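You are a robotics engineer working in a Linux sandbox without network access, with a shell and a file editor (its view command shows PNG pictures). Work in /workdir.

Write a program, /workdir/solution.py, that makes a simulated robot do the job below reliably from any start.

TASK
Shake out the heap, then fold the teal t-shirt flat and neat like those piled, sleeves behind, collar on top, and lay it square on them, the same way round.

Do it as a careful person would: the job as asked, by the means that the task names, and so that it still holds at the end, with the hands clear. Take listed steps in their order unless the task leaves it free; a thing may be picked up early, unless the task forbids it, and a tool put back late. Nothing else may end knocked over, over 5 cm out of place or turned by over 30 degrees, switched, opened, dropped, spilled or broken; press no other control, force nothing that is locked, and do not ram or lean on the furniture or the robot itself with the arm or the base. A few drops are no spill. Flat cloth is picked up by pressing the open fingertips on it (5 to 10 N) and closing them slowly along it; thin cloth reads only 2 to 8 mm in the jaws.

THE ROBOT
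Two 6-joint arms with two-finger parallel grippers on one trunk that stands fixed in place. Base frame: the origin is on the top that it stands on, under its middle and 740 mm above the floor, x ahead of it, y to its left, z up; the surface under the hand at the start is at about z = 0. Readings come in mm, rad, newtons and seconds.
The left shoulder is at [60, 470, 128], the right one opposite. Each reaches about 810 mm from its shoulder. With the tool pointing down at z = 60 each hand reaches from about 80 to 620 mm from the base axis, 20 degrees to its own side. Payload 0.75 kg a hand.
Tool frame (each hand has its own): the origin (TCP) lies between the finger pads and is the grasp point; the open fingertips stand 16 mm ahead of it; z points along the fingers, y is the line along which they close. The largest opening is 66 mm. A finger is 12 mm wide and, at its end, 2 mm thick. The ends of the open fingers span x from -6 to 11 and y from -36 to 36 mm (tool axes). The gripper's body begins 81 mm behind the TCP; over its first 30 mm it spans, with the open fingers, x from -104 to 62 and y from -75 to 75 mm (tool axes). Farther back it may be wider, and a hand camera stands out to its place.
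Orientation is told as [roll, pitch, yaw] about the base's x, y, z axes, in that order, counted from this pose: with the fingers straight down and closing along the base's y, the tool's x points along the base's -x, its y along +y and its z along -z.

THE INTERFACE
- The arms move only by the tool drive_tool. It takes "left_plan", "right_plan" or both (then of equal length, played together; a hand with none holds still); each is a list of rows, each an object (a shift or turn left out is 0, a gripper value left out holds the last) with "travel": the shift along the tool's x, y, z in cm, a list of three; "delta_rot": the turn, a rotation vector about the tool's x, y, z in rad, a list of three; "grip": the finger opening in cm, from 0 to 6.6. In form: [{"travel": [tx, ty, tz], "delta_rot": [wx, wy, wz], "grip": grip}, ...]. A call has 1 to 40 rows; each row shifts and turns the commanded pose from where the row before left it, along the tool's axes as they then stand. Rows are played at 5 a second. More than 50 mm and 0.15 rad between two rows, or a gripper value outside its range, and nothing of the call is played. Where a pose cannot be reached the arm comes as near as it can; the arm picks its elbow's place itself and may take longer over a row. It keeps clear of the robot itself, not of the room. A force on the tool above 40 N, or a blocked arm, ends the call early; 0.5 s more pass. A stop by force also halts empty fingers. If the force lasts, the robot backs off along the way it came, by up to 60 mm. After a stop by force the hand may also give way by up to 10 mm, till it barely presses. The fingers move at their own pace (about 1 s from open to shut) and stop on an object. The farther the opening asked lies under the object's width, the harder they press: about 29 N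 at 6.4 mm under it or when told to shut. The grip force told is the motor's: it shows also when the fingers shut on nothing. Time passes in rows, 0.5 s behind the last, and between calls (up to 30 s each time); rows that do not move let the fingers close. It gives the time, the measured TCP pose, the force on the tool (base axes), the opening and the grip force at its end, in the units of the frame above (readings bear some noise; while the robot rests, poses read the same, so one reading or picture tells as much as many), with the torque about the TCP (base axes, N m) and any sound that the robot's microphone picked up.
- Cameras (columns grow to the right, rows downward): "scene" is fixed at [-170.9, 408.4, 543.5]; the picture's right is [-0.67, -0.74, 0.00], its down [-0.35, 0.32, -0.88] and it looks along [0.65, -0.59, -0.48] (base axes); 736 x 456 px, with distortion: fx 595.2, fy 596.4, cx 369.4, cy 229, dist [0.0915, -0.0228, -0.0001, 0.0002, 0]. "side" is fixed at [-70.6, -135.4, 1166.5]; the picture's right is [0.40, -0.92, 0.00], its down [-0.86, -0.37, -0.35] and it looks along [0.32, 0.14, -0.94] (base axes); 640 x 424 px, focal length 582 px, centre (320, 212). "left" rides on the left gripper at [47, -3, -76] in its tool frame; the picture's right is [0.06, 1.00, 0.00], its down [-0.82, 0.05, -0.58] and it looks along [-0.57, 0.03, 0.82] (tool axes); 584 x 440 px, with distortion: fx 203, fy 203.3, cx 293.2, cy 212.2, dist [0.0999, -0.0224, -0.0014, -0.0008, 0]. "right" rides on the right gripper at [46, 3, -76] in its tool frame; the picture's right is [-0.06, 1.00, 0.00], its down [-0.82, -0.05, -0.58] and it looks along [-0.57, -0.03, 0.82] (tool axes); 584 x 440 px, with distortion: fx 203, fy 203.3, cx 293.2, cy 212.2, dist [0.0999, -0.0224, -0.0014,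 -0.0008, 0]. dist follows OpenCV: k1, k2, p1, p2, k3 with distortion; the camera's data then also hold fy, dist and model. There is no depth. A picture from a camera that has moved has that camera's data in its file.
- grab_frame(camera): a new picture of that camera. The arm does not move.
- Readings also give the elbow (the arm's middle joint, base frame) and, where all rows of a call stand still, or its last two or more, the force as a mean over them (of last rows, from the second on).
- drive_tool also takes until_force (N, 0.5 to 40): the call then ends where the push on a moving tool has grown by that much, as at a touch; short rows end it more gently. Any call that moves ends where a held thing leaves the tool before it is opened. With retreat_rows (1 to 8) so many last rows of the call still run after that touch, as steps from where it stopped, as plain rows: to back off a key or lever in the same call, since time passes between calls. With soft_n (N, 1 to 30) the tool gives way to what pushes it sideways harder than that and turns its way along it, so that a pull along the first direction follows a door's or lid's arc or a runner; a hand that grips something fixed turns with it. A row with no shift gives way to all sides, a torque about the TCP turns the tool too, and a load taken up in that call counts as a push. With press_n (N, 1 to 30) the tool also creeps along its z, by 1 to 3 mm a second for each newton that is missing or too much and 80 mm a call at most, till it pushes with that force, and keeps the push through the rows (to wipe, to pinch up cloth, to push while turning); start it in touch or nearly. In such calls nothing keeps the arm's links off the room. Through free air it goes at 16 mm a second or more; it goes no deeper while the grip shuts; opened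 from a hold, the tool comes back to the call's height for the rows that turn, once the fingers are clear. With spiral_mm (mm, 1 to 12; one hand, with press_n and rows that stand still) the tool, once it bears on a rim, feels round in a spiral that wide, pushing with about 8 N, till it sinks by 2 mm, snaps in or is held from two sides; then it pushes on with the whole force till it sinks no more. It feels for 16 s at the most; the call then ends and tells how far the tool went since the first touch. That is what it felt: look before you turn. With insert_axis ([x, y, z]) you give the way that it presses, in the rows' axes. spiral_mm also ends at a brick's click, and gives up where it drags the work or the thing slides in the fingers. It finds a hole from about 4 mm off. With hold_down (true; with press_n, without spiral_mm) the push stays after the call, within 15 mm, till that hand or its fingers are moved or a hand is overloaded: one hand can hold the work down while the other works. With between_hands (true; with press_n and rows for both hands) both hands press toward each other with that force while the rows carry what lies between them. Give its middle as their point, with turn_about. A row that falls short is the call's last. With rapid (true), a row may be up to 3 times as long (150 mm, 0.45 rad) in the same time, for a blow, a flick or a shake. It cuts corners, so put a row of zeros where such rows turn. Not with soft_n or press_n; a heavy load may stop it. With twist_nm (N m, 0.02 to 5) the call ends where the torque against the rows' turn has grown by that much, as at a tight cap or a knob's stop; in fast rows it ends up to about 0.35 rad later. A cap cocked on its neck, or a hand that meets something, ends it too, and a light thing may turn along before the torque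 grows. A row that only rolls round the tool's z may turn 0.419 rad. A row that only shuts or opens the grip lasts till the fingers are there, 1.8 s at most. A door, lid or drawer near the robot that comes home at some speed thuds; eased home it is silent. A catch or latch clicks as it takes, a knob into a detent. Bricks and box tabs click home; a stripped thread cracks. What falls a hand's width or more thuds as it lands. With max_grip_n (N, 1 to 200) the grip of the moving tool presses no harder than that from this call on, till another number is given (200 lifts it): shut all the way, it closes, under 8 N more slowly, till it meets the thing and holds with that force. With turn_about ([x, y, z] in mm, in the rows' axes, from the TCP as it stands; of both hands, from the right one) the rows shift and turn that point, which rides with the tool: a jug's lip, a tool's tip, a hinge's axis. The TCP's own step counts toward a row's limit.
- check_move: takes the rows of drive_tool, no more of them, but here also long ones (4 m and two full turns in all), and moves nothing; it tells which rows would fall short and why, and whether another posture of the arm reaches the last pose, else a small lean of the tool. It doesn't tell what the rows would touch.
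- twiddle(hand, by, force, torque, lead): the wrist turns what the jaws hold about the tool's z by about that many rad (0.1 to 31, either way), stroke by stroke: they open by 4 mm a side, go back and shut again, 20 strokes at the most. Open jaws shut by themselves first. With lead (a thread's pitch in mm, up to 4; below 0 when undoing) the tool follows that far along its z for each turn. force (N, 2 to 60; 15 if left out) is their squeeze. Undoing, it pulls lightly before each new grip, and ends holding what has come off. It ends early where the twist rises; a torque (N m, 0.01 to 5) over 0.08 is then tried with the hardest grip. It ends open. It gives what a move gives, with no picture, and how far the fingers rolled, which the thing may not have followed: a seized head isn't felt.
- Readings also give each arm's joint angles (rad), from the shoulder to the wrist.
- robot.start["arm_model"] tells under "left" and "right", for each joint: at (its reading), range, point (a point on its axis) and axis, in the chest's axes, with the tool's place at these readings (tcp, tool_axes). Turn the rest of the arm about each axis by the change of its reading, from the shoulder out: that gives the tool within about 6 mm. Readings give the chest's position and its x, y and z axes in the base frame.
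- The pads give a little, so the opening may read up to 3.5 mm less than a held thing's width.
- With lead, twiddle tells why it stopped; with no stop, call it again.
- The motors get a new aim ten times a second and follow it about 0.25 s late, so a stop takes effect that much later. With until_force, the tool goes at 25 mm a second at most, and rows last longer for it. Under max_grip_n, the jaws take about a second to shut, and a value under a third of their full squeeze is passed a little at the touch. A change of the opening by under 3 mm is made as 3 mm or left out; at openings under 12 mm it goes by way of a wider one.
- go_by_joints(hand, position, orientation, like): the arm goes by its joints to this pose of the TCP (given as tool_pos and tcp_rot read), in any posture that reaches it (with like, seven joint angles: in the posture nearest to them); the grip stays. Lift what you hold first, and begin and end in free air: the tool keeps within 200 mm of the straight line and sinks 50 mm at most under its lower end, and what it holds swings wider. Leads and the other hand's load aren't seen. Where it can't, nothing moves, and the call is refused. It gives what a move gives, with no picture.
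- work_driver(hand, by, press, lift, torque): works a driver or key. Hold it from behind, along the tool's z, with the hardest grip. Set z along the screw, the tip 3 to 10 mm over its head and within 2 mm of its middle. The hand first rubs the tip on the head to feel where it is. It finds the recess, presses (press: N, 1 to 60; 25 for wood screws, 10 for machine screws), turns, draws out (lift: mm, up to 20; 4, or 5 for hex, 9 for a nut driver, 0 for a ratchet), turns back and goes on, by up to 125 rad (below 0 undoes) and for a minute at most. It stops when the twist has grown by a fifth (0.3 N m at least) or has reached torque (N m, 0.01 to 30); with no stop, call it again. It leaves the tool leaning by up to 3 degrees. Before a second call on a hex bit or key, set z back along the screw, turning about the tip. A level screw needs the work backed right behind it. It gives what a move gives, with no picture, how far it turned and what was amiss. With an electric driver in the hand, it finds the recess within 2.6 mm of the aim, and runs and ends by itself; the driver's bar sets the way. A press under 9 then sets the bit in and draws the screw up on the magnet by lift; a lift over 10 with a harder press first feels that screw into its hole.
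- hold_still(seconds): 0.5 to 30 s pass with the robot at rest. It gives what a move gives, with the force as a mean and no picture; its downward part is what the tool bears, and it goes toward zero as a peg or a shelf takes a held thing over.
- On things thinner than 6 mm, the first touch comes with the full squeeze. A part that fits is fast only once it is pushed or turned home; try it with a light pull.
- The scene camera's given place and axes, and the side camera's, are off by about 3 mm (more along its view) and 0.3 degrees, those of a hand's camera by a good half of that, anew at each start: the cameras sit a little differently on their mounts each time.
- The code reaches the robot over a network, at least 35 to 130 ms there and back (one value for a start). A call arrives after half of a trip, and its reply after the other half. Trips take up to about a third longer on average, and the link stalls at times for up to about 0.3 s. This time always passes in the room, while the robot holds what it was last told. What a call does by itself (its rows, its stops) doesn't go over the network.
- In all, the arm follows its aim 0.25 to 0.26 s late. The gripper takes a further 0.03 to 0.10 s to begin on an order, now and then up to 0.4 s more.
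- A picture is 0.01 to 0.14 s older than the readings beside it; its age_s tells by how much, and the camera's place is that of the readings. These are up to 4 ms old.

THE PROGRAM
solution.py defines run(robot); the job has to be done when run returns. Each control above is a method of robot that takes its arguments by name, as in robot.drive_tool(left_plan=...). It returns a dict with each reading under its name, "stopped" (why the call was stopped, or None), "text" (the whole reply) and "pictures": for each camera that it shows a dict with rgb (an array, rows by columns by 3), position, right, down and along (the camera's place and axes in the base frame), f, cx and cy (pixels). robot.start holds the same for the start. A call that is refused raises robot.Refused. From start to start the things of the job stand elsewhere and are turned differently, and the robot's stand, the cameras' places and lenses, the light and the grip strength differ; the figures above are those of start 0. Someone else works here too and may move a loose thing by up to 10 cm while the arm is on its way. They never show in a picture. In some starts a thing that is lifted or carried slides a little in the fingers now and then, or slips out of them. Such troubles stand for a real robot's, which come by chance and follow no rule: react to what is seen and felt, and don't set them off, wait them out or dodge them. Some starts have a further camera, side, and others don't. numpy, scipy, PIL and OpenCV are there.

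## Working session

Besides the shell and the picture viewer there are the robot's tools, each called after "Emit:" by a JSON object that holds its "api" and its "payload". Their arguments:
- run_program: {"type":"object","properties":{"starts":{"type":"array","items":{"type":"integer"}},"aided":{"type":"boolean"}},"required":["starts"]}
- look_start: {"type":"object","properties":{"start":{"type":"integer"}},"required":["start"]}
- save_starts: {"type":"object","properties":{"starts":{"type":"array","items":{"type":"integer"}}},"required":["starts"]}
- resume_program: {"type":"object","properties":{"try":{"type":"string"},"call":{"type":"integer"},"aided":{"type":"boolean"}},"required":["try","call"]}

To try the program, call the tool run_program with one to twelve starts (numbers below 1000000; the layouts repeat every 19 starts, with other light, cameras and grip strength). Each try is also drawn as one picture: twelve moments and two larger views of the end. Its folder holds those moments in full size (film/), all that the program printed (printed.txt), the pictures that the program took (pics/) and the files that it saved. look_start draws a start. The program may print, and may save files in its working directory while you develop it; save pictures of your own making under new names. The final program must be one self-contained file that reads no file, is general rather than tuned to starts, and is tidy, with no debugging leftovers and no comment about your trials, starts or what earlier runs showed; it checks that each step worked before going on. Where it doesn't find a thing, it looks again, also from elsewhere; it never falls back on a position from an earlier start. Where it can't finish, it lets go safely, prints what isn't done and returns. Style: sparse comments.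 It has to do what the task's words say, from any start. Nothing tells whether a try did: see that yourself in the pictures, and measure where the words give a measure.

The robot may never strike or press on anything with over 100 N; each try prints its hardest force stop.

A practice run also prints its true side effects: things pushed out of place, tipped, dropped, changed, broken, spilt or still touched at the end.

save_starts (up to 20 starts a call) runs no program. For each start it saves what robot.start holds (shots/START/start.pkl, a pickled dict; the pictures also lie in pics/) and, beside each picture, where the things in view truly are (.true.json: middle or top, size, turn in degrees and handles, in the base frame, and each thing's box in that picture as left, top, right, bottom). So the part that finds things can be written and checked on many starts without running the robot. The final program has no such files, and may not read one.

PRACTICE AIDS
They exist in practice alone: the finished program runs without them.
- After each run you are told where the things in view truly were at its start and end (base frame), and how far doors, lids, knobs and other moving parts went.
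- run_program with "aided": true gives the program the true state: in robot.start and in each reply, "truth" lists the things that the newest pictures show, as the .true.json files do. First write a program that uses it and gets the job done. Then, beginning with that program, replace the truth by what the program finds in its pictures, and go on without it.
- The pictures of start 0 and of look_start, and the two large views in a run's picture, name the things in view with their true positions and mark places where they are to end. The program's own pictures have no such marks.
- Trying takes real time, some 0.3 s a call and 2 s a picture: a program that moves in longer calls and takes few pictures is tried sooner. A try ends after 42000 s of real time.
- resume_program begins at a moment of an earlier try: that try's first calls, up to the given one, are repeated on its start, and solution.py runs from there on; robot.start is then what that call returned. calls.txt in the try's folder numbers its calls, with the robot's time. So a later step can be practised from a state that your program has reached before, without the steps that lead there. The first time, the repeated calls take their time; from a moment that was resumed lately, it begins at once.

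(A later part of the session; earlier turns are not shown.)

```bash
cd /workdir; cat src/job.py
```

```text
class Grasp:
    """A wish to pinch the cloth at place, closing along a direction; spin is how the hand is to turn afterwards."""

    def __init__(self, place, closing, lean=UPRIGHT, opening=45.0, spin=0.0, leeway=0.6):
        self.place, self.closing, self.lean = place, closing, lean
        self.opening, self.spin, self.leeway = opening, spin, leeway


class Job:
    def __init__(self, robot):
        self.mover = Mover(robot)
        self.go = self.mover.go
        self.arms = self.left, self.right = self.mover.arms
        self.eyes = Eyes(self.mover)
        self.pile = self.sight = self.station = None
        self.twist = {}

    # Looking

    def survey(self):
        views = self.eyes.calibrate()
        views += self.find_pile(views)
        self.table = depth_inside(table_top(views))
        self.sight = Sight(views, 4.0, self.pile)
        self.plan_station()

    def arm_for(self, *points):
        """The arm that reaches all these points most easily."""
        return min(self.arms, key=lambda arm: max(self.effort(arm, point) for point in points))

    def effort(self, arm, point):
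        """Grows from zero where a point on the table is far, behind the mast or close to the arm's base."""
        distance = arm.distance(point)
        past_mast = abs(perp(heading(arm.azimuth(point))) @ arm.shoulder[:2])
        behind = max(95 - past_mast, 0) * (distance > arm.distance((0, 0)) - 100)
        return 0.05 * abs(distance - 400) + max(distance - 590, 0) + 4 * behind + 2 * max(160 - distance, 0)

    def find_pile(self, views):
        """Find the pile among the flowers in views, else look round for it. Returns the further views."""
        taken = []
        for spot in [None, (450, 200), (450, -250), (-100, 280), (-100, -280), (350, 520), (350, -520)]:
            if spot:
                views = self.eyes.look(spot, [self.arm_for(spot)])
                taken += views
            guesses = []
            for guess in (place for view in views for place in flowers(view, 42.0)):
                if all(norm(guess - other) > 70 for other in guesses):
                    guesses.append(guess)
            for guess in sorted(guesses, key=lambda guess: fit_pile(views, at(guess, 42.0))[1])[:2]:
                close = self.view_closely(guess)
                taken += close
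                flower = locate_flower(close, at(guess, 42.0))
                if flower is not None:
                    pile, cost = fit_pile(close, flower)
                    if cost < 22 and 190 < pile.length < 260 and 150 < pile.width < 215:
                        self.pile = pile
                        return taken
        raise Setback("the pile is not found")

    def view_closely(self, centre):
        arm = self.arm_for(centre)
        other = self.right if arm is self.left else self.left
        if norm(other.tip[:2] - centre) < 400:
            self.rest([other])
        return [view for back, swing in ((130, 0.3), (20, -0.25))
                for view in self.eyes.look(centre, [arm], 290.0, back, swing)]

    def pile_moved(self, sight):
        plain = morph(self.pile.footprint(), cv2.MORPH_ERODE, 14) & ~near(self.pile.flower, 75)
        return area(sight.wood & plain) > 400

    def observe(self, centre=None, height=3.0):
        """Look at the shirt until all of its outline has been seen."""
        if centre is None:
            centre = self.sight.points.mean(0) if len(self.sight.points) else self.station.place((200, 0))
        views = []
        for back, swing in ((200, 0.0), (260, 0.4), (170, -0.3)):
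            views += self.eyes.look(centre, back=back, swing=swing)
            self.sight = Sight(views, height, self.pile)
            if self.pile_moved(self.sight):
                self.find_pile(views)
                self.plan_station()
                self.sight = Sight(views, height, self.pile)
            if len(self.sight.points):
                centre = self.sight.points.mean(0)
                rim = (self.sight.depth < -6) & (self.sight.depth > -16) & (self.table > 0) & self.open_top()
                if area(morph(rim & ~self.sight.seen, cv2.MORPH_OPEN, 2)) < 150:
                    break
        if not len(self.sight.points):
            raise Setback("the shirt is not seen")
        return self.sight

    def open_top(self):
        """The map without the pile and the robot's feet."""
        taken = self.pile.footprint() | near((0, 0), 54)
        for arm in self.arms:
            x, y = arm.shoulder[:2]
            taken |= near((x, y), 105) | (abs(MAP_X - x + 140) < 110) & (abs(MAP_Y - y) < 55)
        return ~taken

    def plan_station(self):
        """Choose where the shirt is to be spread: clear of all things, and within reach for every fold."""
        room = np.minimum(depth_inside(self.open_top()), depth_inside(~self.pile.footprint()) - 8)
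        body = np.r_[SHIRT_OUTLINE, grid((50, 370), (-110, 110), (7, 5)), grid((-12, 20), (-172, 172), (2, 2))]

        def frame(x):
            return Frame(x[:2], x[2] / 300)

        def lying(x):
            points = frame(x).place(body)
            edge, top, free = sample(self.table, points), body[:, 0] > 365, sample(room, points).min()
            overhang = max(10 - edge[top].min(), 0)
            return (3 * max(6 - free, 0) + 0.2 * max(30 - free, 0) + max(20 - edge[~top].min(), 0)
                    + 0.3 * overhang + 0.7 * max(overhang - 55, 0))

        def cost(x):
            return lying(x) + self.awkwardness(frame(x))

        guesses = [(x, y, 300 * angle) for angle in np.arange(-0.9, 0.91, 0.15)
                   for x, y in sorted(grid((20, 160), (-150, 150), (8, 13)), key=lambda p: lying((*p, 300 * angle)))[:16]]
        first = np.array(min(guesses, key=cost))
        best = minimize(cost, first, method="Nelder-Mead",
                        options=dict(initial_simplex=first + 15 * np.eye(4, 3), maxfev=120, xatol=1, fatol=0.2))
        self.station = frame(best.x)

    def awkwardness(self, frame):
        """How hard it is for the arms to lay and fold a shirt that lies in frame."""
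        cost = 0.0
        for (s, half, z), inward, forward, toe in (((-6, 160, 20), 0.42, 0.42, 0.7), ((4, 75, 3), 0.5, 0, 0)):
            poses = {}
            for arm in self.arms:
                tip = at(frame.place((s, half * arm.side)), z)
                lean = forward * frame.along - arm.side * inward * frame.across
                poses[arm] = tip, arm.axes_for(tip, frame.angle - arm.side * (np.pi / 2 + toe), lean)
                cost += 0.3 * max(arm.distance(tip) - 540, 0) + 0.3 * max(240 - arm.distance(tip), 0)
            cost += 2 * max(18 - self.mover.clearance(poses), 0)
        for arm in self.arms:
            cost += 0.4 * max(arm.distance(frame.place((424, 143 * arm.side))) - arm.reach(460) + 10, 0)
            cost += 0.1 * max(arm.distance(frame.place((360, 70 * arm.side))) - 600, 0)
            sleeve = frame.place([(330, 230 * arm.side), (330, -40 * arm.side)])
            cost += 0.1 * min(max(self.effort(a, point) for point in sleeve) for a in self.arms)
        return cost

    # Handling

    def rest(self, arms):
        self.go({arm: [dict(tip=at(arm.tip, max(arm.tip[2], 140)))] for arm in arms})
        self.mover.travel({arm: dict(tip=arm.home, yaw=0.0, lean=UPRIGHT) for arm in arms})

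    def floor_at(self, place):
        inside = abs(self.pile.coords(place)) < (self.pile.length / 2 + 10, self.pile.width / 2 + 10)
        return self.pile.height if inside.all() else 0.0

    def room_for(self, arm, tip, axes, opening, others):
        """The least gap from a hand at that pose to the robot, the table and the pile."""
        body = arm.balls(tip, axes)[1:]
        fingers = np.c_[tip + np.outer((1, -1), axes[:, 1]) * opening / 2, (2, 2)]
        return min(self.mover.clearance({arm: (tip, axes), **others}), (body[1:, 2] - body[1:, 3]).min(),
                   self.pile.gap(body if tip[2] > 20 else np.r_[body, fingers]) + 4)

    def plan_grasps(self, grasps):
        """For each grasp the yaw and lean that keep the hand clear and its fingertips level; and the cost of all."""
        poses, plans, total = {}, {}, 0.0
        for arm, grasp in grasps.items():
            tip, middle = at(grasp.place, self.floor_at(grasp.place)), arm.azimuth(grasp.place) - grasp.spin / 2
            options = []
            for swerve, tilt in grid((-grasp.leeway, grasp.leeway), (-0.5, 0.5), (7, 5)):
                for offset in wrap(bearing(grasp.closing) + swerve - middle + np.array([np.pi, -np.pi]) / 2):
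                    if abs(offset) + abs(grasp.spin) / 2 > 2.8:
                        continue
                    yaw = middle + offset
                    lean = grasp.lean + tilt * heading(yaw)
                    axes = arm.axes_for(tip, yaw, lean)
                    room = self.room_for(arm, tip, axes, grasp.opening, poses)
                    cost = (25 * abs(swerve) + 30 * abs(tilt) + 6 * abs(offset) + 100 * abs(axes[2, 1])
                            + 3 * max(14 - room, 0) + 200 * (room < 2) + 500 * max(arm.strain(tip, axes), 0))
                    options.append((cost, dict(yaw=yaw, lean=lean, grip=grasp.opening), axes))
            if not options:
                return None, np.inf
            cost, plans[arm], axes = min(options, key=lambda option: option[0])
            poses[arm], total = (tip, axes), total + cost
        return plans, total

    def pinch(self, grasps):
        """Press the open fingers on the cloth and shut them, a little farther in if they stay empty."""
        plans, cost = self.plan_grasps(grasps)
        if cost > 200:
            raise Setback("no room for a hand")
        goals = {arm: dict(tip=arm.home, yaw=0.0, lean=UPRIGHT) for arm in self.arms}
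        goals.update({arm: dict(plans[arm], tip=at(grasp.place, self.floor_at(grasp.place) + 135))
                      for arm, grasp in grasps.items()})
        self.mover.travel(goals)
        bared = Sight(self.eyes.glance(list(grasps)), 4.0).wood & (self.sight.depth > 12)
        if area(bared) > 2500 or any(area(bared & near(grasp.place, 70)) > 500 for grasp in grasps.values()):
            raise Setback("the shirt has been moved")
        for attempt in range(3):
            empty = [arm for arm in grasps if not arm.holds()]
            if not empty:
                return
            if attempt:
                self.go({arm: [dict(plans[arm], tip=at(arm.tip, self.floor_at(arm.tip[:2]) + 60))] for arm in empty})
            self.press_and_shut({arm: self.sight.inward(grasps[arm].place, 5 * attempt) for arm in empty}, 9 + 2 * attempt)
        self.check_hold(grasps)

    def press_and_shut(self, spots, force):
        self.go({arm: [dict(tip=at(spot, self.floor_at(spot) + 40), speed=170)] for arm, spot in spots.items()})
        self.mover.settle(spots)
        touch, sink, give = {}, {}, {}
        for arm, spot in spots.items():
            if norm(arm.true_tip()[:2] - spot) > 30:
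                raise Setback("a hand does not get to its place")
            axes = arm.axes_for(at(spot, 0), arm.yaw, arm.lean)
            sink[arm] = arm.grip / 2 * abs(axes[2, 1])
            # The arm gives way the more, the farther it reaches.
            give[arm] = np.clip(3 * (arm.distance(spot) / 400)**2, 1.3, 6)
            touch[arm] = at(spot, self.floor_at(spot) + 6 - 2 * give[arm] + 6 * abs(axes[2, 0]) + sink[arm])
        self.go({arm: [dict(tip=touch[arm], speed=80)] for arm in spots})
        for _ in range(7):
            light = [arm for arm in spots if arm.force[2] < force]
            if not light:
                break
            self.go({arm: [dict(tip=arm.tip - [0, 0, give[arm]])] for arm in light})
        self.go({arm: [dict(grip=0, tip=arm.tip - [0, 0, sink[arm]], rows=5), dict(rows=2)] for arm in spots})

    def check_hold(self, arms):
        if not all(arm.holds() for arm in arms):
            raise Setback("a hand has no cloth")

    def release(self, ways, sweep=25.0, rise=8.0):
        """Open a little and draw each hand off along its way, which flattens the edge that it held."""
        self.go({arm: [dict(grip=28), dict(tip=arm.tip + at(way * sweep, rise), speed=90),
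                       dict(tip=arm.tip + at(way * sweep, 110))] for arm, way in ways.items()})

    def spin_between(self, a, b, angle):
        """The turn that brings a line with a on its left and b on its right to lie across angle."""
        return wrap(angle - bearing(perp(b - a)))

    def take_pair(self, grasps):
        """Pinch with both hands; returns the frame between them, whose left is the left hand."""
        a, b = (grasps[arm].place for arm in self.arms)
        bar = Frame((a + b) / 2, bearing(perp(b - a)))
        self.pinch(grasps)
        self.twist = {arm: round((arm.yaw - bar.angle - np.pi / 2) / np.pi) * np.pi + np.pi / 2 for arm in self.arms}
        return bar

    def abreast(self, frame, half, points, inward=0.5, forward=0.0, toe=0.0):
        """Paths for both hands, side by side across frame, through points of distance and height."""
        return {arm: [dict(tip=at(frame.place((s, arm.side * half)), z),
                           yaw=frame.angle + self.twist[arm] - arm.side * toe,
                           lean=forward * frame.along - arm.side * inward * frame.across) for s, z in points]
                for arm in self.arms}

    def swing_to(self, bar, half, goal, goal_half, heights):
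        """Paths that turn and carry the line between the hands from bar to goal."""
        count = 1 + int(abs(goal.angle - bar.angle) / 0.4)
        paths = {arm: [] for arm in self.arms}
        for t in np.arange(1, count + 1) / count:
            frame = Frame(bar.origin + t * (goal.origin - bar.origin), bar.angle + t * (goal.angle - bar.angle))
            for arm, (step,) in self.abreast(frame, half + t * (goal_half - half), [(0, np.interp(t, (0, 1), heights))]).items():
                paths[arm].append(dict(step, lean=arm.lean + t * (step["lean"] - arm.lean)))
        return paths

    def roomy(self, distance, half):
        """The station, turned straighter if a hand held high at that distance would be too near its shoulder."""
        frames = [Frame(self.station.origin, share * self.station.angle) for share in np.linspace(1, 0, 21)]
        return next((frame for frame in frames
                     if all(arm.distance(frame.place((distance, half * arm.side))) > 230 for arm in self.arms)), frames[-1])

    def shake_out(self, bar, half):
        """Lift the held cloth to the station, stretch it and shake it. Returns where the hands then are."""
        held = norm(self.left.tip - self.right.tip) / 2
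        frame = self.roomy(230, half)
        middle = Frame(frame.place((230, 0)), frame.angle)
        lift = {arm: [dict(tip=at(arm.tip, 130))] for arm in self.arms}
        self.go(chain(lift, self.swing_to(bar, held, middle, min(half, max(held, 125)), (220, 485))))
        self.go(self.abreast(middle, half, [(0, 485)]), speed=120)
        self.check_hold(self.arms)
        self.go(self.abreast(middle, half, [(55, 470), (-55, 470), (55, 470), (0, 485)]), speed=600, rapid=True)
        self.check_hold(self.arms)
        return middle

    def pair_cost(self, a, b):
        """How hard it is to pinch a with the left hand and b with the right."""
        crossing = abs(wrap(bearing(a - b) - np.pi / 2))
        return self.effort(self.left, a) + self.effort(self.right, b) + 400 * max(crossing - 1.75, 0) + 10 * crossing

    def pinchable(self, point):
        return sample(self.table, point) > 5 and min(norm(point) - 85, *(arm.distance(point) - 125 for arm in self.arms)) > 0

    # Spreading

    def spread(self):
        """Take the cloth by its two farthest ends, shake it and lay its lower part out."""
        points = self.sight.points[(sample(self.table, self.sight.points) > 12)]
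        ends = []
        for angle in np.arange(0, 2 * np.pi, np.pi / 18):
            end = extreme(points, heading(angle), 3)
            if self.pinchable(end) and all(norm(end - other) > 12 for other in ends):
                ends.append(end)
        pairs = [(a, b) for a in ends for b in ends if norm(a - b) > 130 and self.pair_cost(a, b) < 260]
        pairs.sort(key=lambda pair: 0.3 * self.pair_cost(*pair) - norm(pair[0] - pair[1]))
        for a, b in pairs[:10]:
            line, spin = unit(a - b), self.spin_between(a, b, self.station.angle)
            grasps = {arm: Grasp(end - arm.side * 8 * line, perp(line), -arm.side * 0.3 * line, spin=spin)
                      for arm, end in zip(self.arms, (a, b))}
            if self.plan_grasps(grasps)[1] < 150:
                break
        else:
            return self.pull_out()
        half = max(185.0, min(norm(a - b) / 2, 215))
        self.shake_out(self.take_pair(grasps), half)
        frame = self.roomy(330, half)
        self.go(chain(self.abreast(frame, half, [(330, 475)] * 3 + [(290, 410), (200, 320), (130, 200)]),
                      self.abreast(frame, 185, [(85, 115), (65, 78)])), speed=200)
        self.go({arm: [dict(grip=45), dict(tip=arm.tip + [0, 0, 90])] for arm in self.arms})

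    def pull_out(self):
        """With one hand, draw the cloth by an end to where both hands reach it."""
        points = self.sight.points[::7]
        points = points[(sample(self.sight.depth, points) < 14) & [self.pinchable(point) for point in points]]
        if not len(points):
            raise Setback("the shirt is out of reach")
        middle = self.sight.points.mean(0)
        end = max(points, key=lambda p: norm(p - middle) - 2 * self.effort(self.arm_for(p), p))
        arm = self.arm_for(end)
        self.pinch({arm: Grasp(end, perp(end - middle), leeway=1.5)})
        self.lay_from(arm)

    def lay_from(self, arm):
        """Lay the cloth that hangs from one hand in a line across the station."""
        line = [at(self.station.place((170, v * arm.side)), z) for v, z in ((-130, 470), (-110, 370), (20, 190), (130, 65))]
        self.go({arm: [dict(tip=at(arm.tip, max(arm.tip[2], 250)))]})
        self.go({arm: arm.route(line[0], yaw=arm.azimuth(line[0]), lean=UPRIGHT) + [dict(tip=tip) for tip in line[1:]]})
        self.go({arm: [dict(grip=45), dict(tip=arm.tip + [0, 0, 90])]})

    def find_hem(self, left_toward=None):
        """Grasps on the hem's two corners if it shows, else None."""
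        frame, misfit = min(hems(self.sight), key=lambda hem: hem[1])
        if misfit > 7.5:
            return None
        coords = frame.coords(self.sight.points[sample(self.table, self.sight.points) > 4])
        corners = []
        for side in (1, -1):
            way = unit((1, -side))
            corner = extreme(coords[np.linalg.norm(coords - (0, 154 * side), axis=1) < 70], -way, 3)
            corners.append(Grasp(frame.place(corner + 6 * way), heading(frame.angle + bearing(way))))
        a, b = (corner.place for corner in corners)
        swap = self.pair_cost(b, a) < self.pair_cost(a, b) if left_toward is None else (b - a) @ left_toward > 0
        return dict(zip(self.arms, corners[::-1] if swap else corners))

    def lay_flat(self, hem, frame, far=424.0):
        """Take the hem's corners, shake the shirt and lay it out in frame, its collar at far."""
        half = 146.0
        for grasp in hem.values():
            grasp.spin = self.spin_between(hem[self.left].place, hem[self.right].place, (self.station.angle + frame.angle) / 2)
        middle = self.shake_out(self.take_pair(hem), half)
        while any(arm.distance(frame.place((far, half * arm.side))) > arm.reach(460) for arm in self.arms):
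            far -= 5
        self.go(chain(self.swing_to(middle, half, Frame(frame.place((far, 0)), frame.angle), half, (485, 460)),
                      self.abreast(frame, half, [(far, 460)] * 3 + [(min(far, 394), 380), (min(far, 324), 290)]),
                      self.abreast(frame, half, [(178, 150)], 0.45, 0.3, 0.2),
                      self.abreast(frame, half, [(66, 60), (22, 24), (12, 15)], 0.42, 0.42, 0.7)), speed=200)
        self.check_hold(self.arms)
        self.release({arm: unit(arm.side * frame.across - frame.along) for arm in self.arms}, 22, 18)

    def turn_over(self, hem):
        """Set the hem down lengthwise and take it again with the hands exchanged."""
        away = -np.sign(self.pile.origin[1])
        clear = depth_inside(~self.pile.footprint())
        frames = [Frame((280, away * y), away * np.pi / 2) for y in range(0, 121, 20)]
        frame = max(frames, key=lambda frame: min(sample(clear, frame.place(grid((0, 0), (-160, 160)))).min(), 45))
        self.lay_flat(hem, frame, 190)
        self.observe(frame.place((80, 0)))
        hem = self.find_hem(-frame.across)
        if not hem:
            raise Setback("the hem is not seen")
        self.lay_flat(hem, self.station)

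    def shirt_frame(self):
        """Where the shirt lies if it is spread flat, else None."""
        middle = self.sight.points.mean(0)
        guesses = [Frame(middle - 215 * heading(angle), angle) for angle in self.station.angle + np.array([-0.3, 0, 0.3])]
        frame, _ = fit_outline(self.sight.depth, SHIRT_OUTLINE, guesses)
        outline = frame.place(SHIRT_OUTLINE)
        slack = np.where(abs(SHIRT_OUTLINE[:, 1]) > 165, 32, 20) + np.clip(10 - sample(self.table, outline), 0, 50)
        missing = -sample(self.sight.depth, outline) > slack
        return frame if missing.sum() < 2 else None

    # Folding

    def fold_over(self, start, end, arc, drop):
        """Pinch the cloth's edge at start and lay it over on end."""
        arm, way = self.arm_for(start, end), unit(end - start)
        self.pinch({arm: Grasp(start, way, spin=wrap(arm.azimuth(start) - arm.azimuth(end)))})
        self.go({arm: [dict(tip=at(start + (end - start) * (1 - np.cos(np.pi * t)) / 2,
                                   4 + drop * t + arc * np.sin(np.pi * t * 0.9999)**0.8), lean=-0.5 * t * way)
                       for t in np.arange(1, 7) / 6]}, speed=160)
        self.check_hold([arm])
        self.release({arm: way})

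    def refit(self, frame, folded):
        """Look again and follow the shirt by the parts of its outline that are not folded."""
        sight = self.observe(frame.place((220, 0)), 3.0 + 2 * len(folded))
        lateral = SHIRT_OUTLINE[:, 1]
        keep = np.all([side * lateral < 70 for side in folded], axis=0)
        frame = fit_outline(sight.depth, SHIRT_OUTLINE[keep], [frame])[0]
        return frame, frame.coords(sight.points)

    def fold_sides(self, frame):
        """Fold both sides with their sleeves on to the back; returns the frame of the strip."""
        half = self.pile.width / 2 + 3
        coords = frame.coords(self.sight.points)
        folded = []
        for side in (1, -1):
            folded.append(side)
            upper = coords[(coords[:, 0] > 240) & (sample(self.table, frame.place(coords)) > 8)]
            tip = extreme(upper, (0.15, side)) - (0, 8 * side)
            if tip[1] * side < 170:
                raise Setback("a sleeve is not spread")
            end = (tip[0] + 4, side * (2 * half + 14) - tip[1])
            self.fold_over(frame.place(tip), frame.place(end), 95, 10 + 4 * len(folded))
            frame, coords = self.refit(frame, folded)
            corner = extreme(coords[coords[:, 0] < 130], (-0.4, side))
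            if corner[1] * side > half + 16:
                start = corner + (9, -8 * side)
                end = (14, side * (2 * half + 6) - start[1])
                self.fold_over(frame.place(start), frame.place(end), 0.4 * abs(end[1] - start[1]), 12)
                frame, coords = self.refit(frame, folded)
            if (coords[:, 1] * side).max() > half + 30:
                raise Setback("a side is not folded")
        low, high = (frame.place((s, borders(coords, s - 50, s + 50).mean())) for s in (80, 330))
        strip = Frame(low, bearing(high - low))
        hem = borders(strip.coords(self.sight.points)[:, ::-1], -70, 70)[0]
        return Frame(strip.place((hem, 0)), strip.angle)

    def fold_half(self, strip):
        """Fold the hem up to the collar; returns the packet's frame, from the middle of its fold to the collar."""
        coords = strip.coords(self.sight.points)
        edges = borders(coords, 15, 50)
        grips = {arm: edges[int(arm.side > 0)] - 24 * arm.side for arm in self.arms}
        spots = {arm: strip.place((borders(coords[:, ::-1], v - 9, v + 9)[0] + 4, v)) for arm, v in grips.items()}
        self.take_pair({arm: Grasp(spot, strip.along, -0.5 * arm.side * strip.across, leeway=0.3)
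                        for arm, spot in spots.items()})
        half = (grips[self.left] - grips[self.right]) / 2
        collar = SHIRT_LENGTH - 20
        while collar > 300 and (sample(self.table, strip.place((collar, 0))) < 25 or
                                any(arm.distance(strip.place((collar - 48, half * arm.side))) > 650 for arm in self.arms)):
            collar -= 5
        top = collar - 242
        self.go(self.abreast(strip, half, [(10 + 0.2 * top, 75), (0.6 * top, 140), (top, 165)]), speed=170)
        self.check_hold(self.arms)
        coords = strip.coords(Sight(self.eyes.glance(self.arms), 4.0, self.pile).points)
        coords = coords[(abs(coords[:, 1]) < 130) & (coords[:, 0] > collar - 120)]
        if len(coords) > 500 and abs(coords[:, 0].max() - collar) < 45:
            collar = np.mean([extreme(coords[coords[:, 1] * side > 20], (1, 0))[0] + 2 for side in (1, -1)])
            strip = Frame(strip.place((0, np.clip(borders(coords, collar - 85, collar - 35).mean(), -20, 20))), strip.angle)
        end = collar - (2 * (self.pile.length + 4) - 428) - 20
        self.go(chain(self.abreast(strip, half, [(end - 115, 155), (end - 50, 100)], 0.5, -0.15),
                      self.abreast(strip, half, [(end - 12, 50), (end, 28)], 0.5, -0.3)), speed=170)
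        self.check_hold(self.arms)
        self.release({arm: strip.along for arm in self.arms})
        coords = strip.coords(self.observe(strip.place((collar - 110, 0)), 12.0).points)
        fold = borders(coords[:, ::-1], -50, 50)[0]
        low, high = (strip.place((fold + s, borders(coords, fold + s - 25, fold + s + 25).mean())) for s in (40, 150))
        angle = (bearing(high - low) + strip.angle) / 2
        return Frame(low - 40 * heading(angle), angle)

    def stack(self, packet):
        """Lift the packet by its fold and lay it face up on the pile."""
        pile = self.pile
        end = pile.length / 2 - 18
        spot = packet.place((4, 0))
        arm = self.arm_for(spot, pile.place((end, 0)), pile.place((-end, 0)))
        drift = arm.azimuth(pile.place((end, 0))) - arm.azimuth(spot)
        spin = drift + wrap(pile.angle - packet.angle - drift)
        self.pinch({arm: Grasp(spot, packet.along, spin=spin - drift, leeway=0.0)})
        self.go({arm: [dict(tip=at(packet.place((s, 0)), z)) for s, z in self.lift]}, speed=150)
        self.check_hold([arm])
        yaw = arm.yaw + spin
        lean = next((k for k in (-0.6, -0.3, 0.0, 0.3, 0.6) if self.mover.clearance(
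            {arm: (at(pile.place((end + 25, 0)), pile.height + 16), tool_axes(yaw, k * pile.along))}) > 15), 0.8)
        path = [(at(pile.place((end + s, 0)), pile.height + z), k * lean * pile.along) for s, z, k in self.descent]
        self.go({arm: arm.route(path[0][0], yaw=yaw) + [dict(rows=3)]}, speed=150)
        self.check_hold([arm])
        self.go({arm: [dict(tip=tip, lean=lean) for tip, lean in path[1:]]}, speed=120)
        self.check_hold([arm])
        self.release({arm: pile.along}, 30)

    lift = [(25, 80), (80, 160), (130, 300)]
    descent = [(-235, 258, 0), (-215, 218, 0), (-165, 138, 0), (-85, 68, 0.5), (-30, 30, 1), (0, 16, 1)]

    def recover(self):
        """After a setback, put down what is still held and get the hands up."""
        holding = [arm for arm in self.arms if arm.holds() and arm.tip[2] > 120]
        free = [arm for arm in self.arms if arm not in holding]
        if free:
            self.go({arm: [dict(grip=40), dict(tip=at(arm.tip, max(arm.tip[2], 140)))] for arm in free})
        if len(holding) == 1:
            self.rest(free)
            self.lay_from(holding[0])
        elif holding:
            self.go({arm: [dict(tip=at(arm.tip, 70)), dict(grip=45), dict(tip=at(arm.tip, 160))] for arm in holding})

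    def advance(self):
        """Look at the shirt and do what comes next. True once it lies folded on the pile."""
        self.observe()
        frame, hem = self.shirt_frame(), self.find_hem()
        if frame and area(self.sight.white & self.sight.cloth) < 1000:
            self.stack(self.fold_half(self.fold_sides(frame)))
            self.view_closely(self.pile.origin)
            return True
        if frame and hem:
            self.turn_over(hem)
        elif hem:
            self.lay_flat(hem, self.station)
        else:
            self.spread()
        return False


def chain(*paths):
    return {arm: [step for path in paths for step in path[arm]] for arm in paths[0]}


def run(robot):
    job = Job(robot)
    job.survey()
    for _ in range(ROUNDS):
        try:
            if job.advance():
                break
        except Setback as setback:
            print(setback)
            job.recover()
    job.rest(job.arms)


ROUNDS = 5
```

```bash
cd /workdir; cat src/vision.py src/shapes.py
```

```text
CELL = 2.0
MAP_X, MAP_Y = np.meshgrid(np.arange(800, -440, -CELL), np.arange(760, -760, -CELL), indexing="ij")
MAP_XY = np.stack([MAP_X, MAP_Y], -1)
WOOD = np.array([170.0, 131.0, 75.0])


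def cells(points):
    """Map column and row of places on the table."""
    points = np.asarray(points, float)
    return np.stack([MAP_Y[0, 0] - points[..., 1], MAP_X[0, 0] - points[..., 0]], -1) / CELL


def places(pixels):
    pixels = np.asarray(pixels, float)
    return np.stack([MAP_X[0, 0] - CELL * pixels[..., 1], MAP_Y[0, 0] - CELL * pixels[..., 0]], -1)


def sample(field, points):
    u, v = np.moveaxis(cells(points), -1, 0)
    return ndimage.map_coordinates(field, [np.ravel(v), np.ravel(u)], output=float, order=1,
                                   mode="nearest").reshape(np.shape(u))


def morph(mask, operation, radius):
    size = 2 * int(round(radius / CELL)) + 1
    disc = cv2.getStructuringElement(cv2.MORPH_ELLIPSE, (size, size))
    return cv2.morphologyEx(mask.astype(np.uint8), operation, disc) > 0


def area(mask):
    return float(mask.sum()) * CELL**2


def patches(mask, least):
    """The connected parts of mask that have at least that area, largest first."""
    labels, _ = ndimage.label(mask)
    sizes = np.bincount(labels.ravel())[1:] * CELL**2
    return [labels == k + 1 for k in np.argsort(-sizes) if sizes[k] >= least]


def hull(points):
    mask = np.zeros(MAP_X.shape, np.uint8)
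    cv2.fillConvexPoly(mask, cv2.convexHull(np.round(cells(points)).astype(np.int32)), 1)
    return mask > 0


def depth_inside(mask):
    """The distance to mask's edge, below zero outside."""
    inside, outside = (cv2.distanceTransform(m.astype(np.uint8), cv2.DIST_L2, 0) for m in (mask, ~mask))
    return np.where(mask, inside - 0.5, 0.5 - outside) * CELL


def near(centre, radius):
    return np.hypot(MAP_X - centre[0], MAP_Y - centre[1]) < radius


def is_teal(rgb):
    r, g, b = np.moveaxis(rgb.astype(np.float32), -1, 0)
    return (g - r > 0.09 * (g + r) + 4) & (b > 0.4 * g) & (b < 1.4 * g)


def warmth(rgb):
    r, g, b = np.moveaxis(rgb.astype(np.float32), -1, 0)
    return (r - b) * (r >= g)


def wood_colour(rgb):
    """The median colour of the warmest part of a picture, or None if it shows little wood."""
    pixels = rgb[::3, ::3].reshape(-1, 3).astype(float)
    pixels = pixels[(warmth(pixels) > 35) & (pixels.max(1) < 250)]
    if len(pixels) < 1500:
        return None
    share = warmth(pixels) / pixels[:, 0]
    return np.median(pixels[share >= np.median(share)], axis=0)


class View:
    """A picture with its camera's pose."""

    def __init__(self, picture, gains=1.0):
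        self.rgb = np.clip(picture["rgb"] * gains, 0, 255).astype(np.uint8)
        self.position = np.array(picture["position"], float)
        self.axes = np.array([picture["right"], picture["down"], picture["along"]], float).T
        self.focal = np.array([picture["f"], picture.get("fy", picture["f"])], float)
        self.centre = np.array([picture["cx"], picture["cy"]], float)
        self.dist = picture.get("dist", [0.0] * 5)
        warm = warmth(self.rgb)
        self.wood_warmth = float(np.percentile(np.r_[warm[warm > 35], 100], 80))

    def moved(self, rotation, shift, mount=np.zeros(6)):
        view = object.__new__(View)
        view.__dict__.update(self.__dict__)
        view.position = rotation @ (self.position + self.axes @ mount[3:]) + shift
        view.axes = rotation @ self.axes @ turn(mount[:3])
        return view

    def remounted(self, mount):
        return self.moved(np.eye(3), 0.0, mount)

    def project(self, points):
        d = (np.asarray(points, float) - self.position) @ self.axes
        depth = np.maximum(d[..., 2], 1e-3)
        x, y = d[..., 0] / depth, d[..., 1] / depth
        k1, k2, p1, p2, k3 = self.dist
        behind = x * x + y * y > 3.0
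        r2 = np.minimum(x * x + y * y, 3.0)
        gain = 1 + r2 * (k1 + r2 * (k2 + r2 * k3))
        pixels = np.stack([x * gain + 2 * p1 * x * y + p2 * (r2 + 2 * x * x),
                           y * gain + 2 * p2 * x * y + p1 * (r2 + 2 * y * y)], -1) * self.focal + self.centre
        pixels[behind] = -99.0
        return pixels

    def plan(self, height=0.0, most_slant=1.6):
        """The picture laid on the map, true for things at that height. Black where unseen."""
        within = near(self.position, most_slant * (self.position[2] - height))
        pixels = np.full(MAP_XY.shape, -99, np.float32)
        pixels[within] = self.project(np.pad(MAP_XY[within], ((0, 0), (0, 1)), constant_values=height))
        inside = ((pixels > 1) & (pixels < np.array(self.rgb.shape[1::-1]) - 2)).all(-1)
        return cv2.remap(self.rgb, pixels, None, cv2.INTER_LINEAR) * inside[..., None]

    def cast(self, points, height):
        """Where points appear on the plan for that height."""
        rays = np.asarray(points, float) - self.position
        return self.position[:2] + rays[..., :2] * (height - self.position[2]) / rays[..., 2:]

    def is_wood(self, plan, share=0.45):
        return warmth(plan) > share * self.wood_warmth


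def grain(view, most_slant=1.6):
    """The fine pattern of the table top on the map, and where it is seen."""
    plan = view.plan(0.0, most_slant)
    wood = morph(view.is_wood(plan), cv2.MORPH_CLOSE, 10)
    weight = (morph(wood, cv2.MORPH_ERODE, 5) & ~morph(is_teal(plan), cv2.MORPH_DILATE, 12)).astype(np.float32)
    light = np.log(cv2.cvtColor(plan, cv2.COLOR_RGB2GRAY).astype(np.float32) + 5) * weight
    fine, coarse = (cv2.GaussianBlur(light, (0, 0), s) / (cv2.GaussianBlur(weight, (0, 0), s) + 1e-3) for s in (0.8, 5))
    return (fine - coarse) * weight, weight


def grain_matches(reference, view, search, half=22):
    """Pixels of view and the places on the table that they show."""
    pattern, seen = grain(view)
    usable = np.minimum(*(cv2.blur(m, (2 * half + 1,) * 2) for m in (seen, reference[1]))) > 0.75
    edge = half + search
    here, there = [], []
    for v, u in np.argwhere(usable[edge:-edge:14, edge:-edge:14]) * 14 + edge:
        score = cv2.matchTemplate(reference[0][v - edge:v + edge + 1, u - edge:u + edge + 1],
                                  pattern[v - half:v + half + 1, u - half:u + half + 1], cv2.TM_CCOEFF_NORMED)
        j, i = np.unravel_index(score.argmax(), score.shape)
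        if score[j, i] < 0.45 or min(i, j) == 0 or max(i, j) == 2 * search:
            continue
        s = score[j - 1:j + 2, i - 1:i + 2].astype(float)
        mixed = (s[0, 2] + s[2, 0] - s[0, 0] - s[2, 2]) / 4
        sharpness = np.array([[2 * s[1, 1] - s[1, 0] - s[1, 2], mixed], [mixed, 2 * s[1, 1] - s[0, 1] - s[2, 1]]])
        if np.linalg.eigvalsh(sharpness)[0] > 0.002:
            fraction = np.linalg.solve(sharpness, [(s[1, 2] - s[1, 0]) / 2, (s[2, 1] - s[0, 1]) / 2])
            here.append([u, v])
            there.append([u + i - search, v + j - search] + np.clip(fraction, -1, 1))
    if len(here) < 12:
        return None
    here, there = (np.pad(places(p), ((0, 0), (0, 1))) for p in (here, there))
    return view.project(here), there


def register(reference, view, searches=(22, 8, 4), spread=(0.08, 20.0)):
    """The change of view's pose that lays its table pattern on the reference, with the matches."""
    mount, scale = np.zeros(6), np.repeat(spread, 3)
    for search in searches:
        found = grain_matches(reference, view.remounted(mount), search)
        if found is None:
            return None
        pixels, points = found
        for tolerance in (8, 3, 1.5) if search > 4 else (1,):
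            mount = least_squares(lambda x: np.r_[(view.remounted(x).project(points) - pixels).ravel(), x / scale],
                                  mount, loss="cauchy", f_scale=tolerance, x_scale=scale).x
    good = np.linalg.norm(view.remounted(mount).project(points) - pixels, axis=1) < 2.0
    if good.sum() < 12 or good.mean() < 0.6:
        return None
    return mount, pixels[good], points[good]


def hand_view(arm, view, joints, errors, mount):
    return view.moved(*arm.correction(joints, errors), mount)


def fit_arm(arm, samples):
    """Joint offsets and camera mount from pictures matched to the table."""
    spread = np.array([0.015, 0.008, 0.008, 0.05, 0.05, 0.05, 6, 6, 3, 0.004, 0.004, 0.004, 1.5, 1.5, 1.5])

    def misfit(x):
        parts = [(hand_view(arm, view, joints, x[:9], x[9:]).project(points) - pixels).ravel() / np.sqrt(len(pixels) / 6)
                 for view, joints, pixels, points in samples]
        return np.concatenate(parts + [x / spread])

    x = least_squares(misfit, np.r_[arm.errors, arm.mount], x_scale=spread, loss="soft_l1").x
    arm.errors, arm.mount = x[:9], x[9:]


class Sight:
    """What several views together show at one height: cloth is what one sees teal and none sees as table."""

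    def __init__(self, views, height, pile=None):
        self.views = views
        teal, self.wood, self.white = (np.zeros(MAP_X.shape, bool) for _ in range(3))
        self.seen = near((0, 0), 60)
        for view in views:
            plan = view.plan(height, 1.3)
            clear = ~morph(hull(view.cast(pile.corners(), height)), cv2.MORPH_DILATE, 5) if pile else True
            green = is_teal(plan)
            print_ = prints(plan, green)
            teal |= (green | print_) & clear
            self.white |= print_ & clear
            for patch in patches(morph(view.is_wood(plan) & ~print_, cv2.MORPH_OPEN, 2), 1500):
                self.wood |= patch
            self.seen |= green | (plan.max(-1) > 75)
        self.seen |= self.wood
        self.teal = morph(ndimage.binary_fill_holes(teal & ~self.wood), cv2.MORPH_OPEN, 4)
        self.cloth = (patches(self.teal, 5000) or [np.zeros_like(teal)])[0]
        self.points = MAP_XY[self.cloth]
        self.depth = depth_inside(self.cloth)

    def inward(self, place, distance):
        """The point that lies so much deeper in the cloth than place."""
        ring = np.array([heading(angle) for angle in np.arange(8) * np.pi / 4])
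        return place + distance * unit(sample(self.depth, place + 12 * ring) @ ring)


def prints(plan, teal):
    """Where a plan shows the flower print: white petals on the cloth and what they enclose."""
    bright = plan.min(-1) > 2.2 * np.median(np.r_[plan[teal].min(-1), 30]) + 15
    found = np.zeros_like(teal)
    labels, _ = ndimage.label(ndimage.binary_fill_holes(morph(teal, cv2.MORPH_CLOSE, 2)) & ~teal)
    for k, box in enumerate(ndimage.find_objects(labels)):
        hole = labels[box] == k + 1
        if 200 < area(hole) < 12000 and bright[box][hole].mean() > 0.45:
            found[box] |= hole
    return found


class Eyes:
    """The cameras. Hand pictures are tied to one another by the grain of the table."""

    POSES = [(300, 260, 230, -0.9, -0.1, 0.2), (250, 170, 190, -2.0, 0.1, 0.2), (330, 160, 210, -2.3, -0.1, -0.25),
             (150, 190, 190, -1.2, -0.25, 0.1), (200, 160, 200, 0.0, -0.3, -0.3), (300, 230, 340, -0.6, 0.25, -0.1),
             (140, 300, 280, -1.9, -0.2, -0.3), (360, 400, 300, 0.0, 0.2, 0.0)]

    def __init__(self, mover):
        self.mover = mover
        self.overhead = ["side"] if "side" in mover.reply["pictures"] else []
        self.atlas = None
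        self.casts = {}

    def grab(self, camera):
        """A new view, with the camera's colour cast taken out by the colour of the table."""
        picture = self.mover.robot.grab_frame(camera=camera)["pictures"][camera]
        colours = self.casts.setdefault(camera, [])
        colour = wood_colour(picture["rgb"])
        if colour is not None:
            colours.append(colour)
        return View(picture, WOOD / np.median(colours or [WOOD], axis=0))

    def extend(self, view):
        pattern, seen = grain(view, 1.2)
        self.atlas = np.where(self.atlas[1] > 0, self.atlas[0], pattern), np.maximum(self.atlas[1], seen)

    def calibrate(self):
        """Measure how far each hand truly lies from its readings. Returns the views taken."""
        arms = self.mover.arms
        self.mover.go({arm: arm.route(at(arm.shoulder + [210, 30 * arm.side, 0], 300), yaw=0.3 * arm.side,
                                      lean=UPRIGHT, grip=OPEN) for arm in arms})
        fixed = [self.grab(camera) for camera in self.overhead + ["scene"]]
        self.atlas = grain(fixed[0], 2.5)
        shots = {arm: [] for arm in arms}
        for x, y, z, yaw, *lean in self.POSES:
            self.mover.go({arm: [dict(tip=np.array([x, y * arm.side, z]), yaw=yaw * arm.side,
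                                      lean=np.multiply(lean, [1, arm.side])), {}] for arm in arms})
            for arm in arms:
                shots[arm].append((self.grab(arm.name), arm.joints(*arm.reading)))
        for _ in range(2):
            views = []
            for arm in arms:
                samples = []
                for view, joints in shots[arm]:
                    guess = hand_view(arm, view, joints, arm.errors, arm.mount)
                    found = register(self.atlas, guess)
                    if found:
                        samples.append((view, joints, *found[1:]))
                        views.append(guess.remounted(found[0]))
                fit_arm(arm, samples)
            for view in views:
                self.extend(view)
        return fixed + (views or [hand_view(arm, *shot, arm.errors, arm.mount) for arm in arms for shot in shots[arm]])

    def from_hand(self, arm):
        view = hand_view(arm, self.grab(arm.name), arm.joints(*arm.reading), arm.errors, arm.mount)
        found = register(self.atlas, view, (8, 4), (0.01, 3.0))
        if found:
            view = view.remounted(found[0])
            self.extend(view)
        return view

    def glance(self, arms):
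        return [self.from_hand(arm) for arm in arms] + [self.grab(camera) for camera in self.overhead]

    def perch(self, arm, centre, height, back, swing):
        """Steps to a pose from which the hand's camera looks down on centre."""
        angle = arm.azimuth(centre) + swing * arm.side
        radius = np.clip(arm.distance(centre) - back, 190, 430)
        place = arm.shoulder[:2] + radius * heading(angle)
        place = unit(place) * max(norm(place), 210)
        tilt = np.arctan2(norm(centre - place) + 47, height + 92) - 0.15
        yaw = arm.azimuth(place) + wrap(bearing(centre - place) - arm.azimuth(place))
        rise = [dict(tip=at(arm.tip, 130))] if arm.tip[2] < 125 else []
        return rise, dict(tip=at(place, height), yaw=yaw, lean=unit(centre - place) * min(tilt, 0.6), grip=OPEN)

    def look(self, centre, arms=None, height=360.0, back=200.0, swing=0.0):
        arms = arms or self.mover.arms
        poses = {arm: self.perch(arm, np.asarray(centre, float), height, back, swing) for arm in arms}
        if any(rise for rise, _ in poses.values()):
            self.mover.go({arm: rise for arm, (rise, _) in poses.items() if rise})
        self.mover.travel({arm: pose for arm, (_, pose) in poses.items()})
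        self.mover.settle(arms)
        return self.glance(arms)


# Half of the spread shirt's outline: distance from the hem, distance from the middle line.
HALF_SHIRT = np.array([(0, 0), (2, 157), (253, 159), (254, 196), (330, 237), (388, 158), (416, 100), (434, 51), (423, 0)])
SHIRT_LENGTH = 434.0
BODY_HALF = 158.0


def trace(corners, step=12.0):
    return np.concatenate([np.linspace(a, b, int(norm(b - a) / step) + 1, endpoint=False)
                           for a, b in zip(corners[:-1], corners[1:])])


SHIRT_OUTLINE = trace(np.r_[HALF_SHIRT, HALF_SHIRT[-2::-1] * [1, -1]].astype(float))


def grid(along, across, count=(8, 12)):
    return np.stack(np.meshgrid(np.linspace(*along, count[0]), np.linspace(*across, count[1])), -1).reshape(-1, 2)


class Frame:
    """Axes on the table. For the shirt they start at the hem's middle and point to the collar and to the left."""

    def __init__(self, origin, angle):
        self.origin, self.angle = np.asarray(origin, float), float(angle)
        self.along = heading(angle)
        self.across = perp(self.along)

    def place(self, coords):
        return self.origin + np.asarray(coords, float) @ np.array([self.along, self.across])

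    def coords(self, points):
        return (points - self.origin) @ np.array([self.along, self.across]).T


def fit_outline(depth, outline, guesses):
    """The frame that lays outline best on the edge of a shape, and its cost."""
    fits = [least_squares(lambda x: sample(depth, Frame(x[:2], x[2]).place(outline)), [*guess.origin, guess.angle],
                          loss="cauchy", f_scale=5, x_scale=(1, 1, 0.005), max_nfev=40)
            for guess in guesses]
    best = min(fits, key=lambda fit: fit.cost)
    return Frame(best.x[:2], wrap(best.x[2])), best.cost / len(outline)


def extreme(points, direction, band=4.0):
    reach = points @ unit(direction)
    return points[reach > reach.max() - band].mean(0)


def borders(coords, low, high):
    """The median right and left border of a shape between two distances along its frame."""
    rows = [coords[(coords[:, 0] >= s) & (coords[:, 0] < s + 6), 1] for s in np.arange(low, high, 6)]
    ends = [(row.min(), row.max()) for row in rows if len(row)]
    if not ends:
        raise Setback("the cloth is not where it should be")
    return np.median(ends, axis=0)


def hems(sight):
    """Frames in which the cloth ends like the shirt's hem, each with its misfit in mm."""
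    outline = trace(np.array([(110, 154), (0, 154), (0, -154), (110, -154)], float))
    inside = grid((25, 130), (-125, 125))
    found = []
    for angle in np.arange(0, 2 * np.pi, np.pi / 12):
        coords = Frame((0, 0), angle).coords(sight.points)
        low = np.percentile(coords[:, 0], 1.5)
        end = coords[coords[:, 0] < low + 90, 1]
        guess = Frame(Frame((0, 0), angle).place((low, (end.min() + end.max()) / 2)), angle)
        frame, _ = fit_outline(sight.depth, outline, [guess])
        misfit = (np.minimum(abs(sample(sight.depth, frame.place(outline))), 30).mean()
                  + 40 * (sample(sight.depth, frame.place(inside)) < 0).mean())
        if all(norm(frame.origin - other.origin) > 30 for other, _ in found):
            found.append((frame, misfit))
    return found


class Pile(Frame):
    """The pile: its axes start at its middle and point from the collars to the fold."""

    def __init__(self, origin, angle, length=222.0, width=180.0, height=42.0):
        super().__init__(origin, angle)
        self.length, self.width, self.height = length, width, height
        self.flower = self.place((45, 0))

    def corners(self):
        return np.array([at(self.place((s * self.length / 2, v * self.width / 2)), z)
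                         for s in (1, -1) for v in (1, -1) for z in (0, self.height)])

    def gap(self, balls):
        offsets = np.c_[abs(self.coords(balls[:, :2])), balls[:, 2]] - (self.length / 2, self.width / 2, self.height + 6)
        return float((np.linalg.norm(np.maximum(offsets, 0), axis=1) - balls[:, 3]).min())

    def footprint(self):
        return hull(self.corners()[:, :2])


def flowers(view, height):
    """The middles of the whole flower prints that view shows, taken to lie at that height."""
    plan = view.plan(height, 2.5)
    return [MAP_XY[patch].mean(0) for patch in patches(prints(plan, is_teal(plan)), 2200)]


def locate_flower(views, guess, radius=70.0):
    """The point nearest to the lines of sight to the flower at about guess, or None if no view shows it."""
    matrix, target, seen = np.diag([0, 0, 2e-3]), np.array([0, 0, 2e-3 * guess[2]]), False
    for view in views:
        for place in flowers(view, guess[2]):
            if norm(place - guess[:2]) < radius:
                ray = unit(at(place, guess[2]) - view.position)
                across = np.eye(3) - np.outer(ray, ray)
                matrix, target, seen = matrix + across, target + across @ view.position, True
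    return np.linalg.solve(matrix, target) if seen else None


def fit_pile(views, flower):
    """The pile under that flower, and how ill its outline fits."""
    sight = Sight(views, 0.7 * flower[2])
    depth = depth_inside(sight.teal & near(flower, 200))
    outline = trace(np.array([(-105, 90), (111, 90), (111, -90), (-105, -90), (-105, 90)], float))
    guesses = [Frame(flower[:2] - 45 * heading(angle), angle) for angle in np.arange(0, 2 * np.pi, np.pi / 12)]
    guesses.sort(key=lambda guess: np.minimum(abs(sample(depth, guess.place(outline))), 20).mean())
    frame, cost = fit_outline(depth, outline, guesses[:1])
    coords = frame.coords(MAP_XY[depth > 0])
    coords = coords[(abs(coords) < (135, 110)).all(1)]
    right, left = borders(coords, -80, 80)
    front, back = borders(coords[:, ::-1], -66, 66)
    front = min(front, *(borders(coords[:, ::-1], v - 9, v + 9)[0] for v in (-52, 52)))
    pile = Pile(frame.place(((front + back) / 2, (left + right) / 2)), frame.angle, back - front, left - right, flower[2])
    pile.flower = flower[:2]
    return pile, cost


def table_top(views):
    """The table on the map: the hull of what most views show as wood around the robot."""
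    votes = np.zeros(MAP_X.shape)
    for view in views:
        plan = view.plan(0.0, 1.5)
        votes += 1.5 * view.is_wood(plan, 0.62) - (~view.is_wood(plan) & ~is_teal(plan) & (plan.max(-1) > 60))
    wood = morph(morph(votes > 0, cv2.MORPH_CLOSE, 6), cv2.MORPH_OPEN, 16)
    parts = [part for part in patches(wood, 10000) if area(part & near((80, 0), 300)) > 5000]
    if not parts:
        raise Setback("the table is not seen")
    return hull(MAP_XY[np.any(parts, axis=0)])
```

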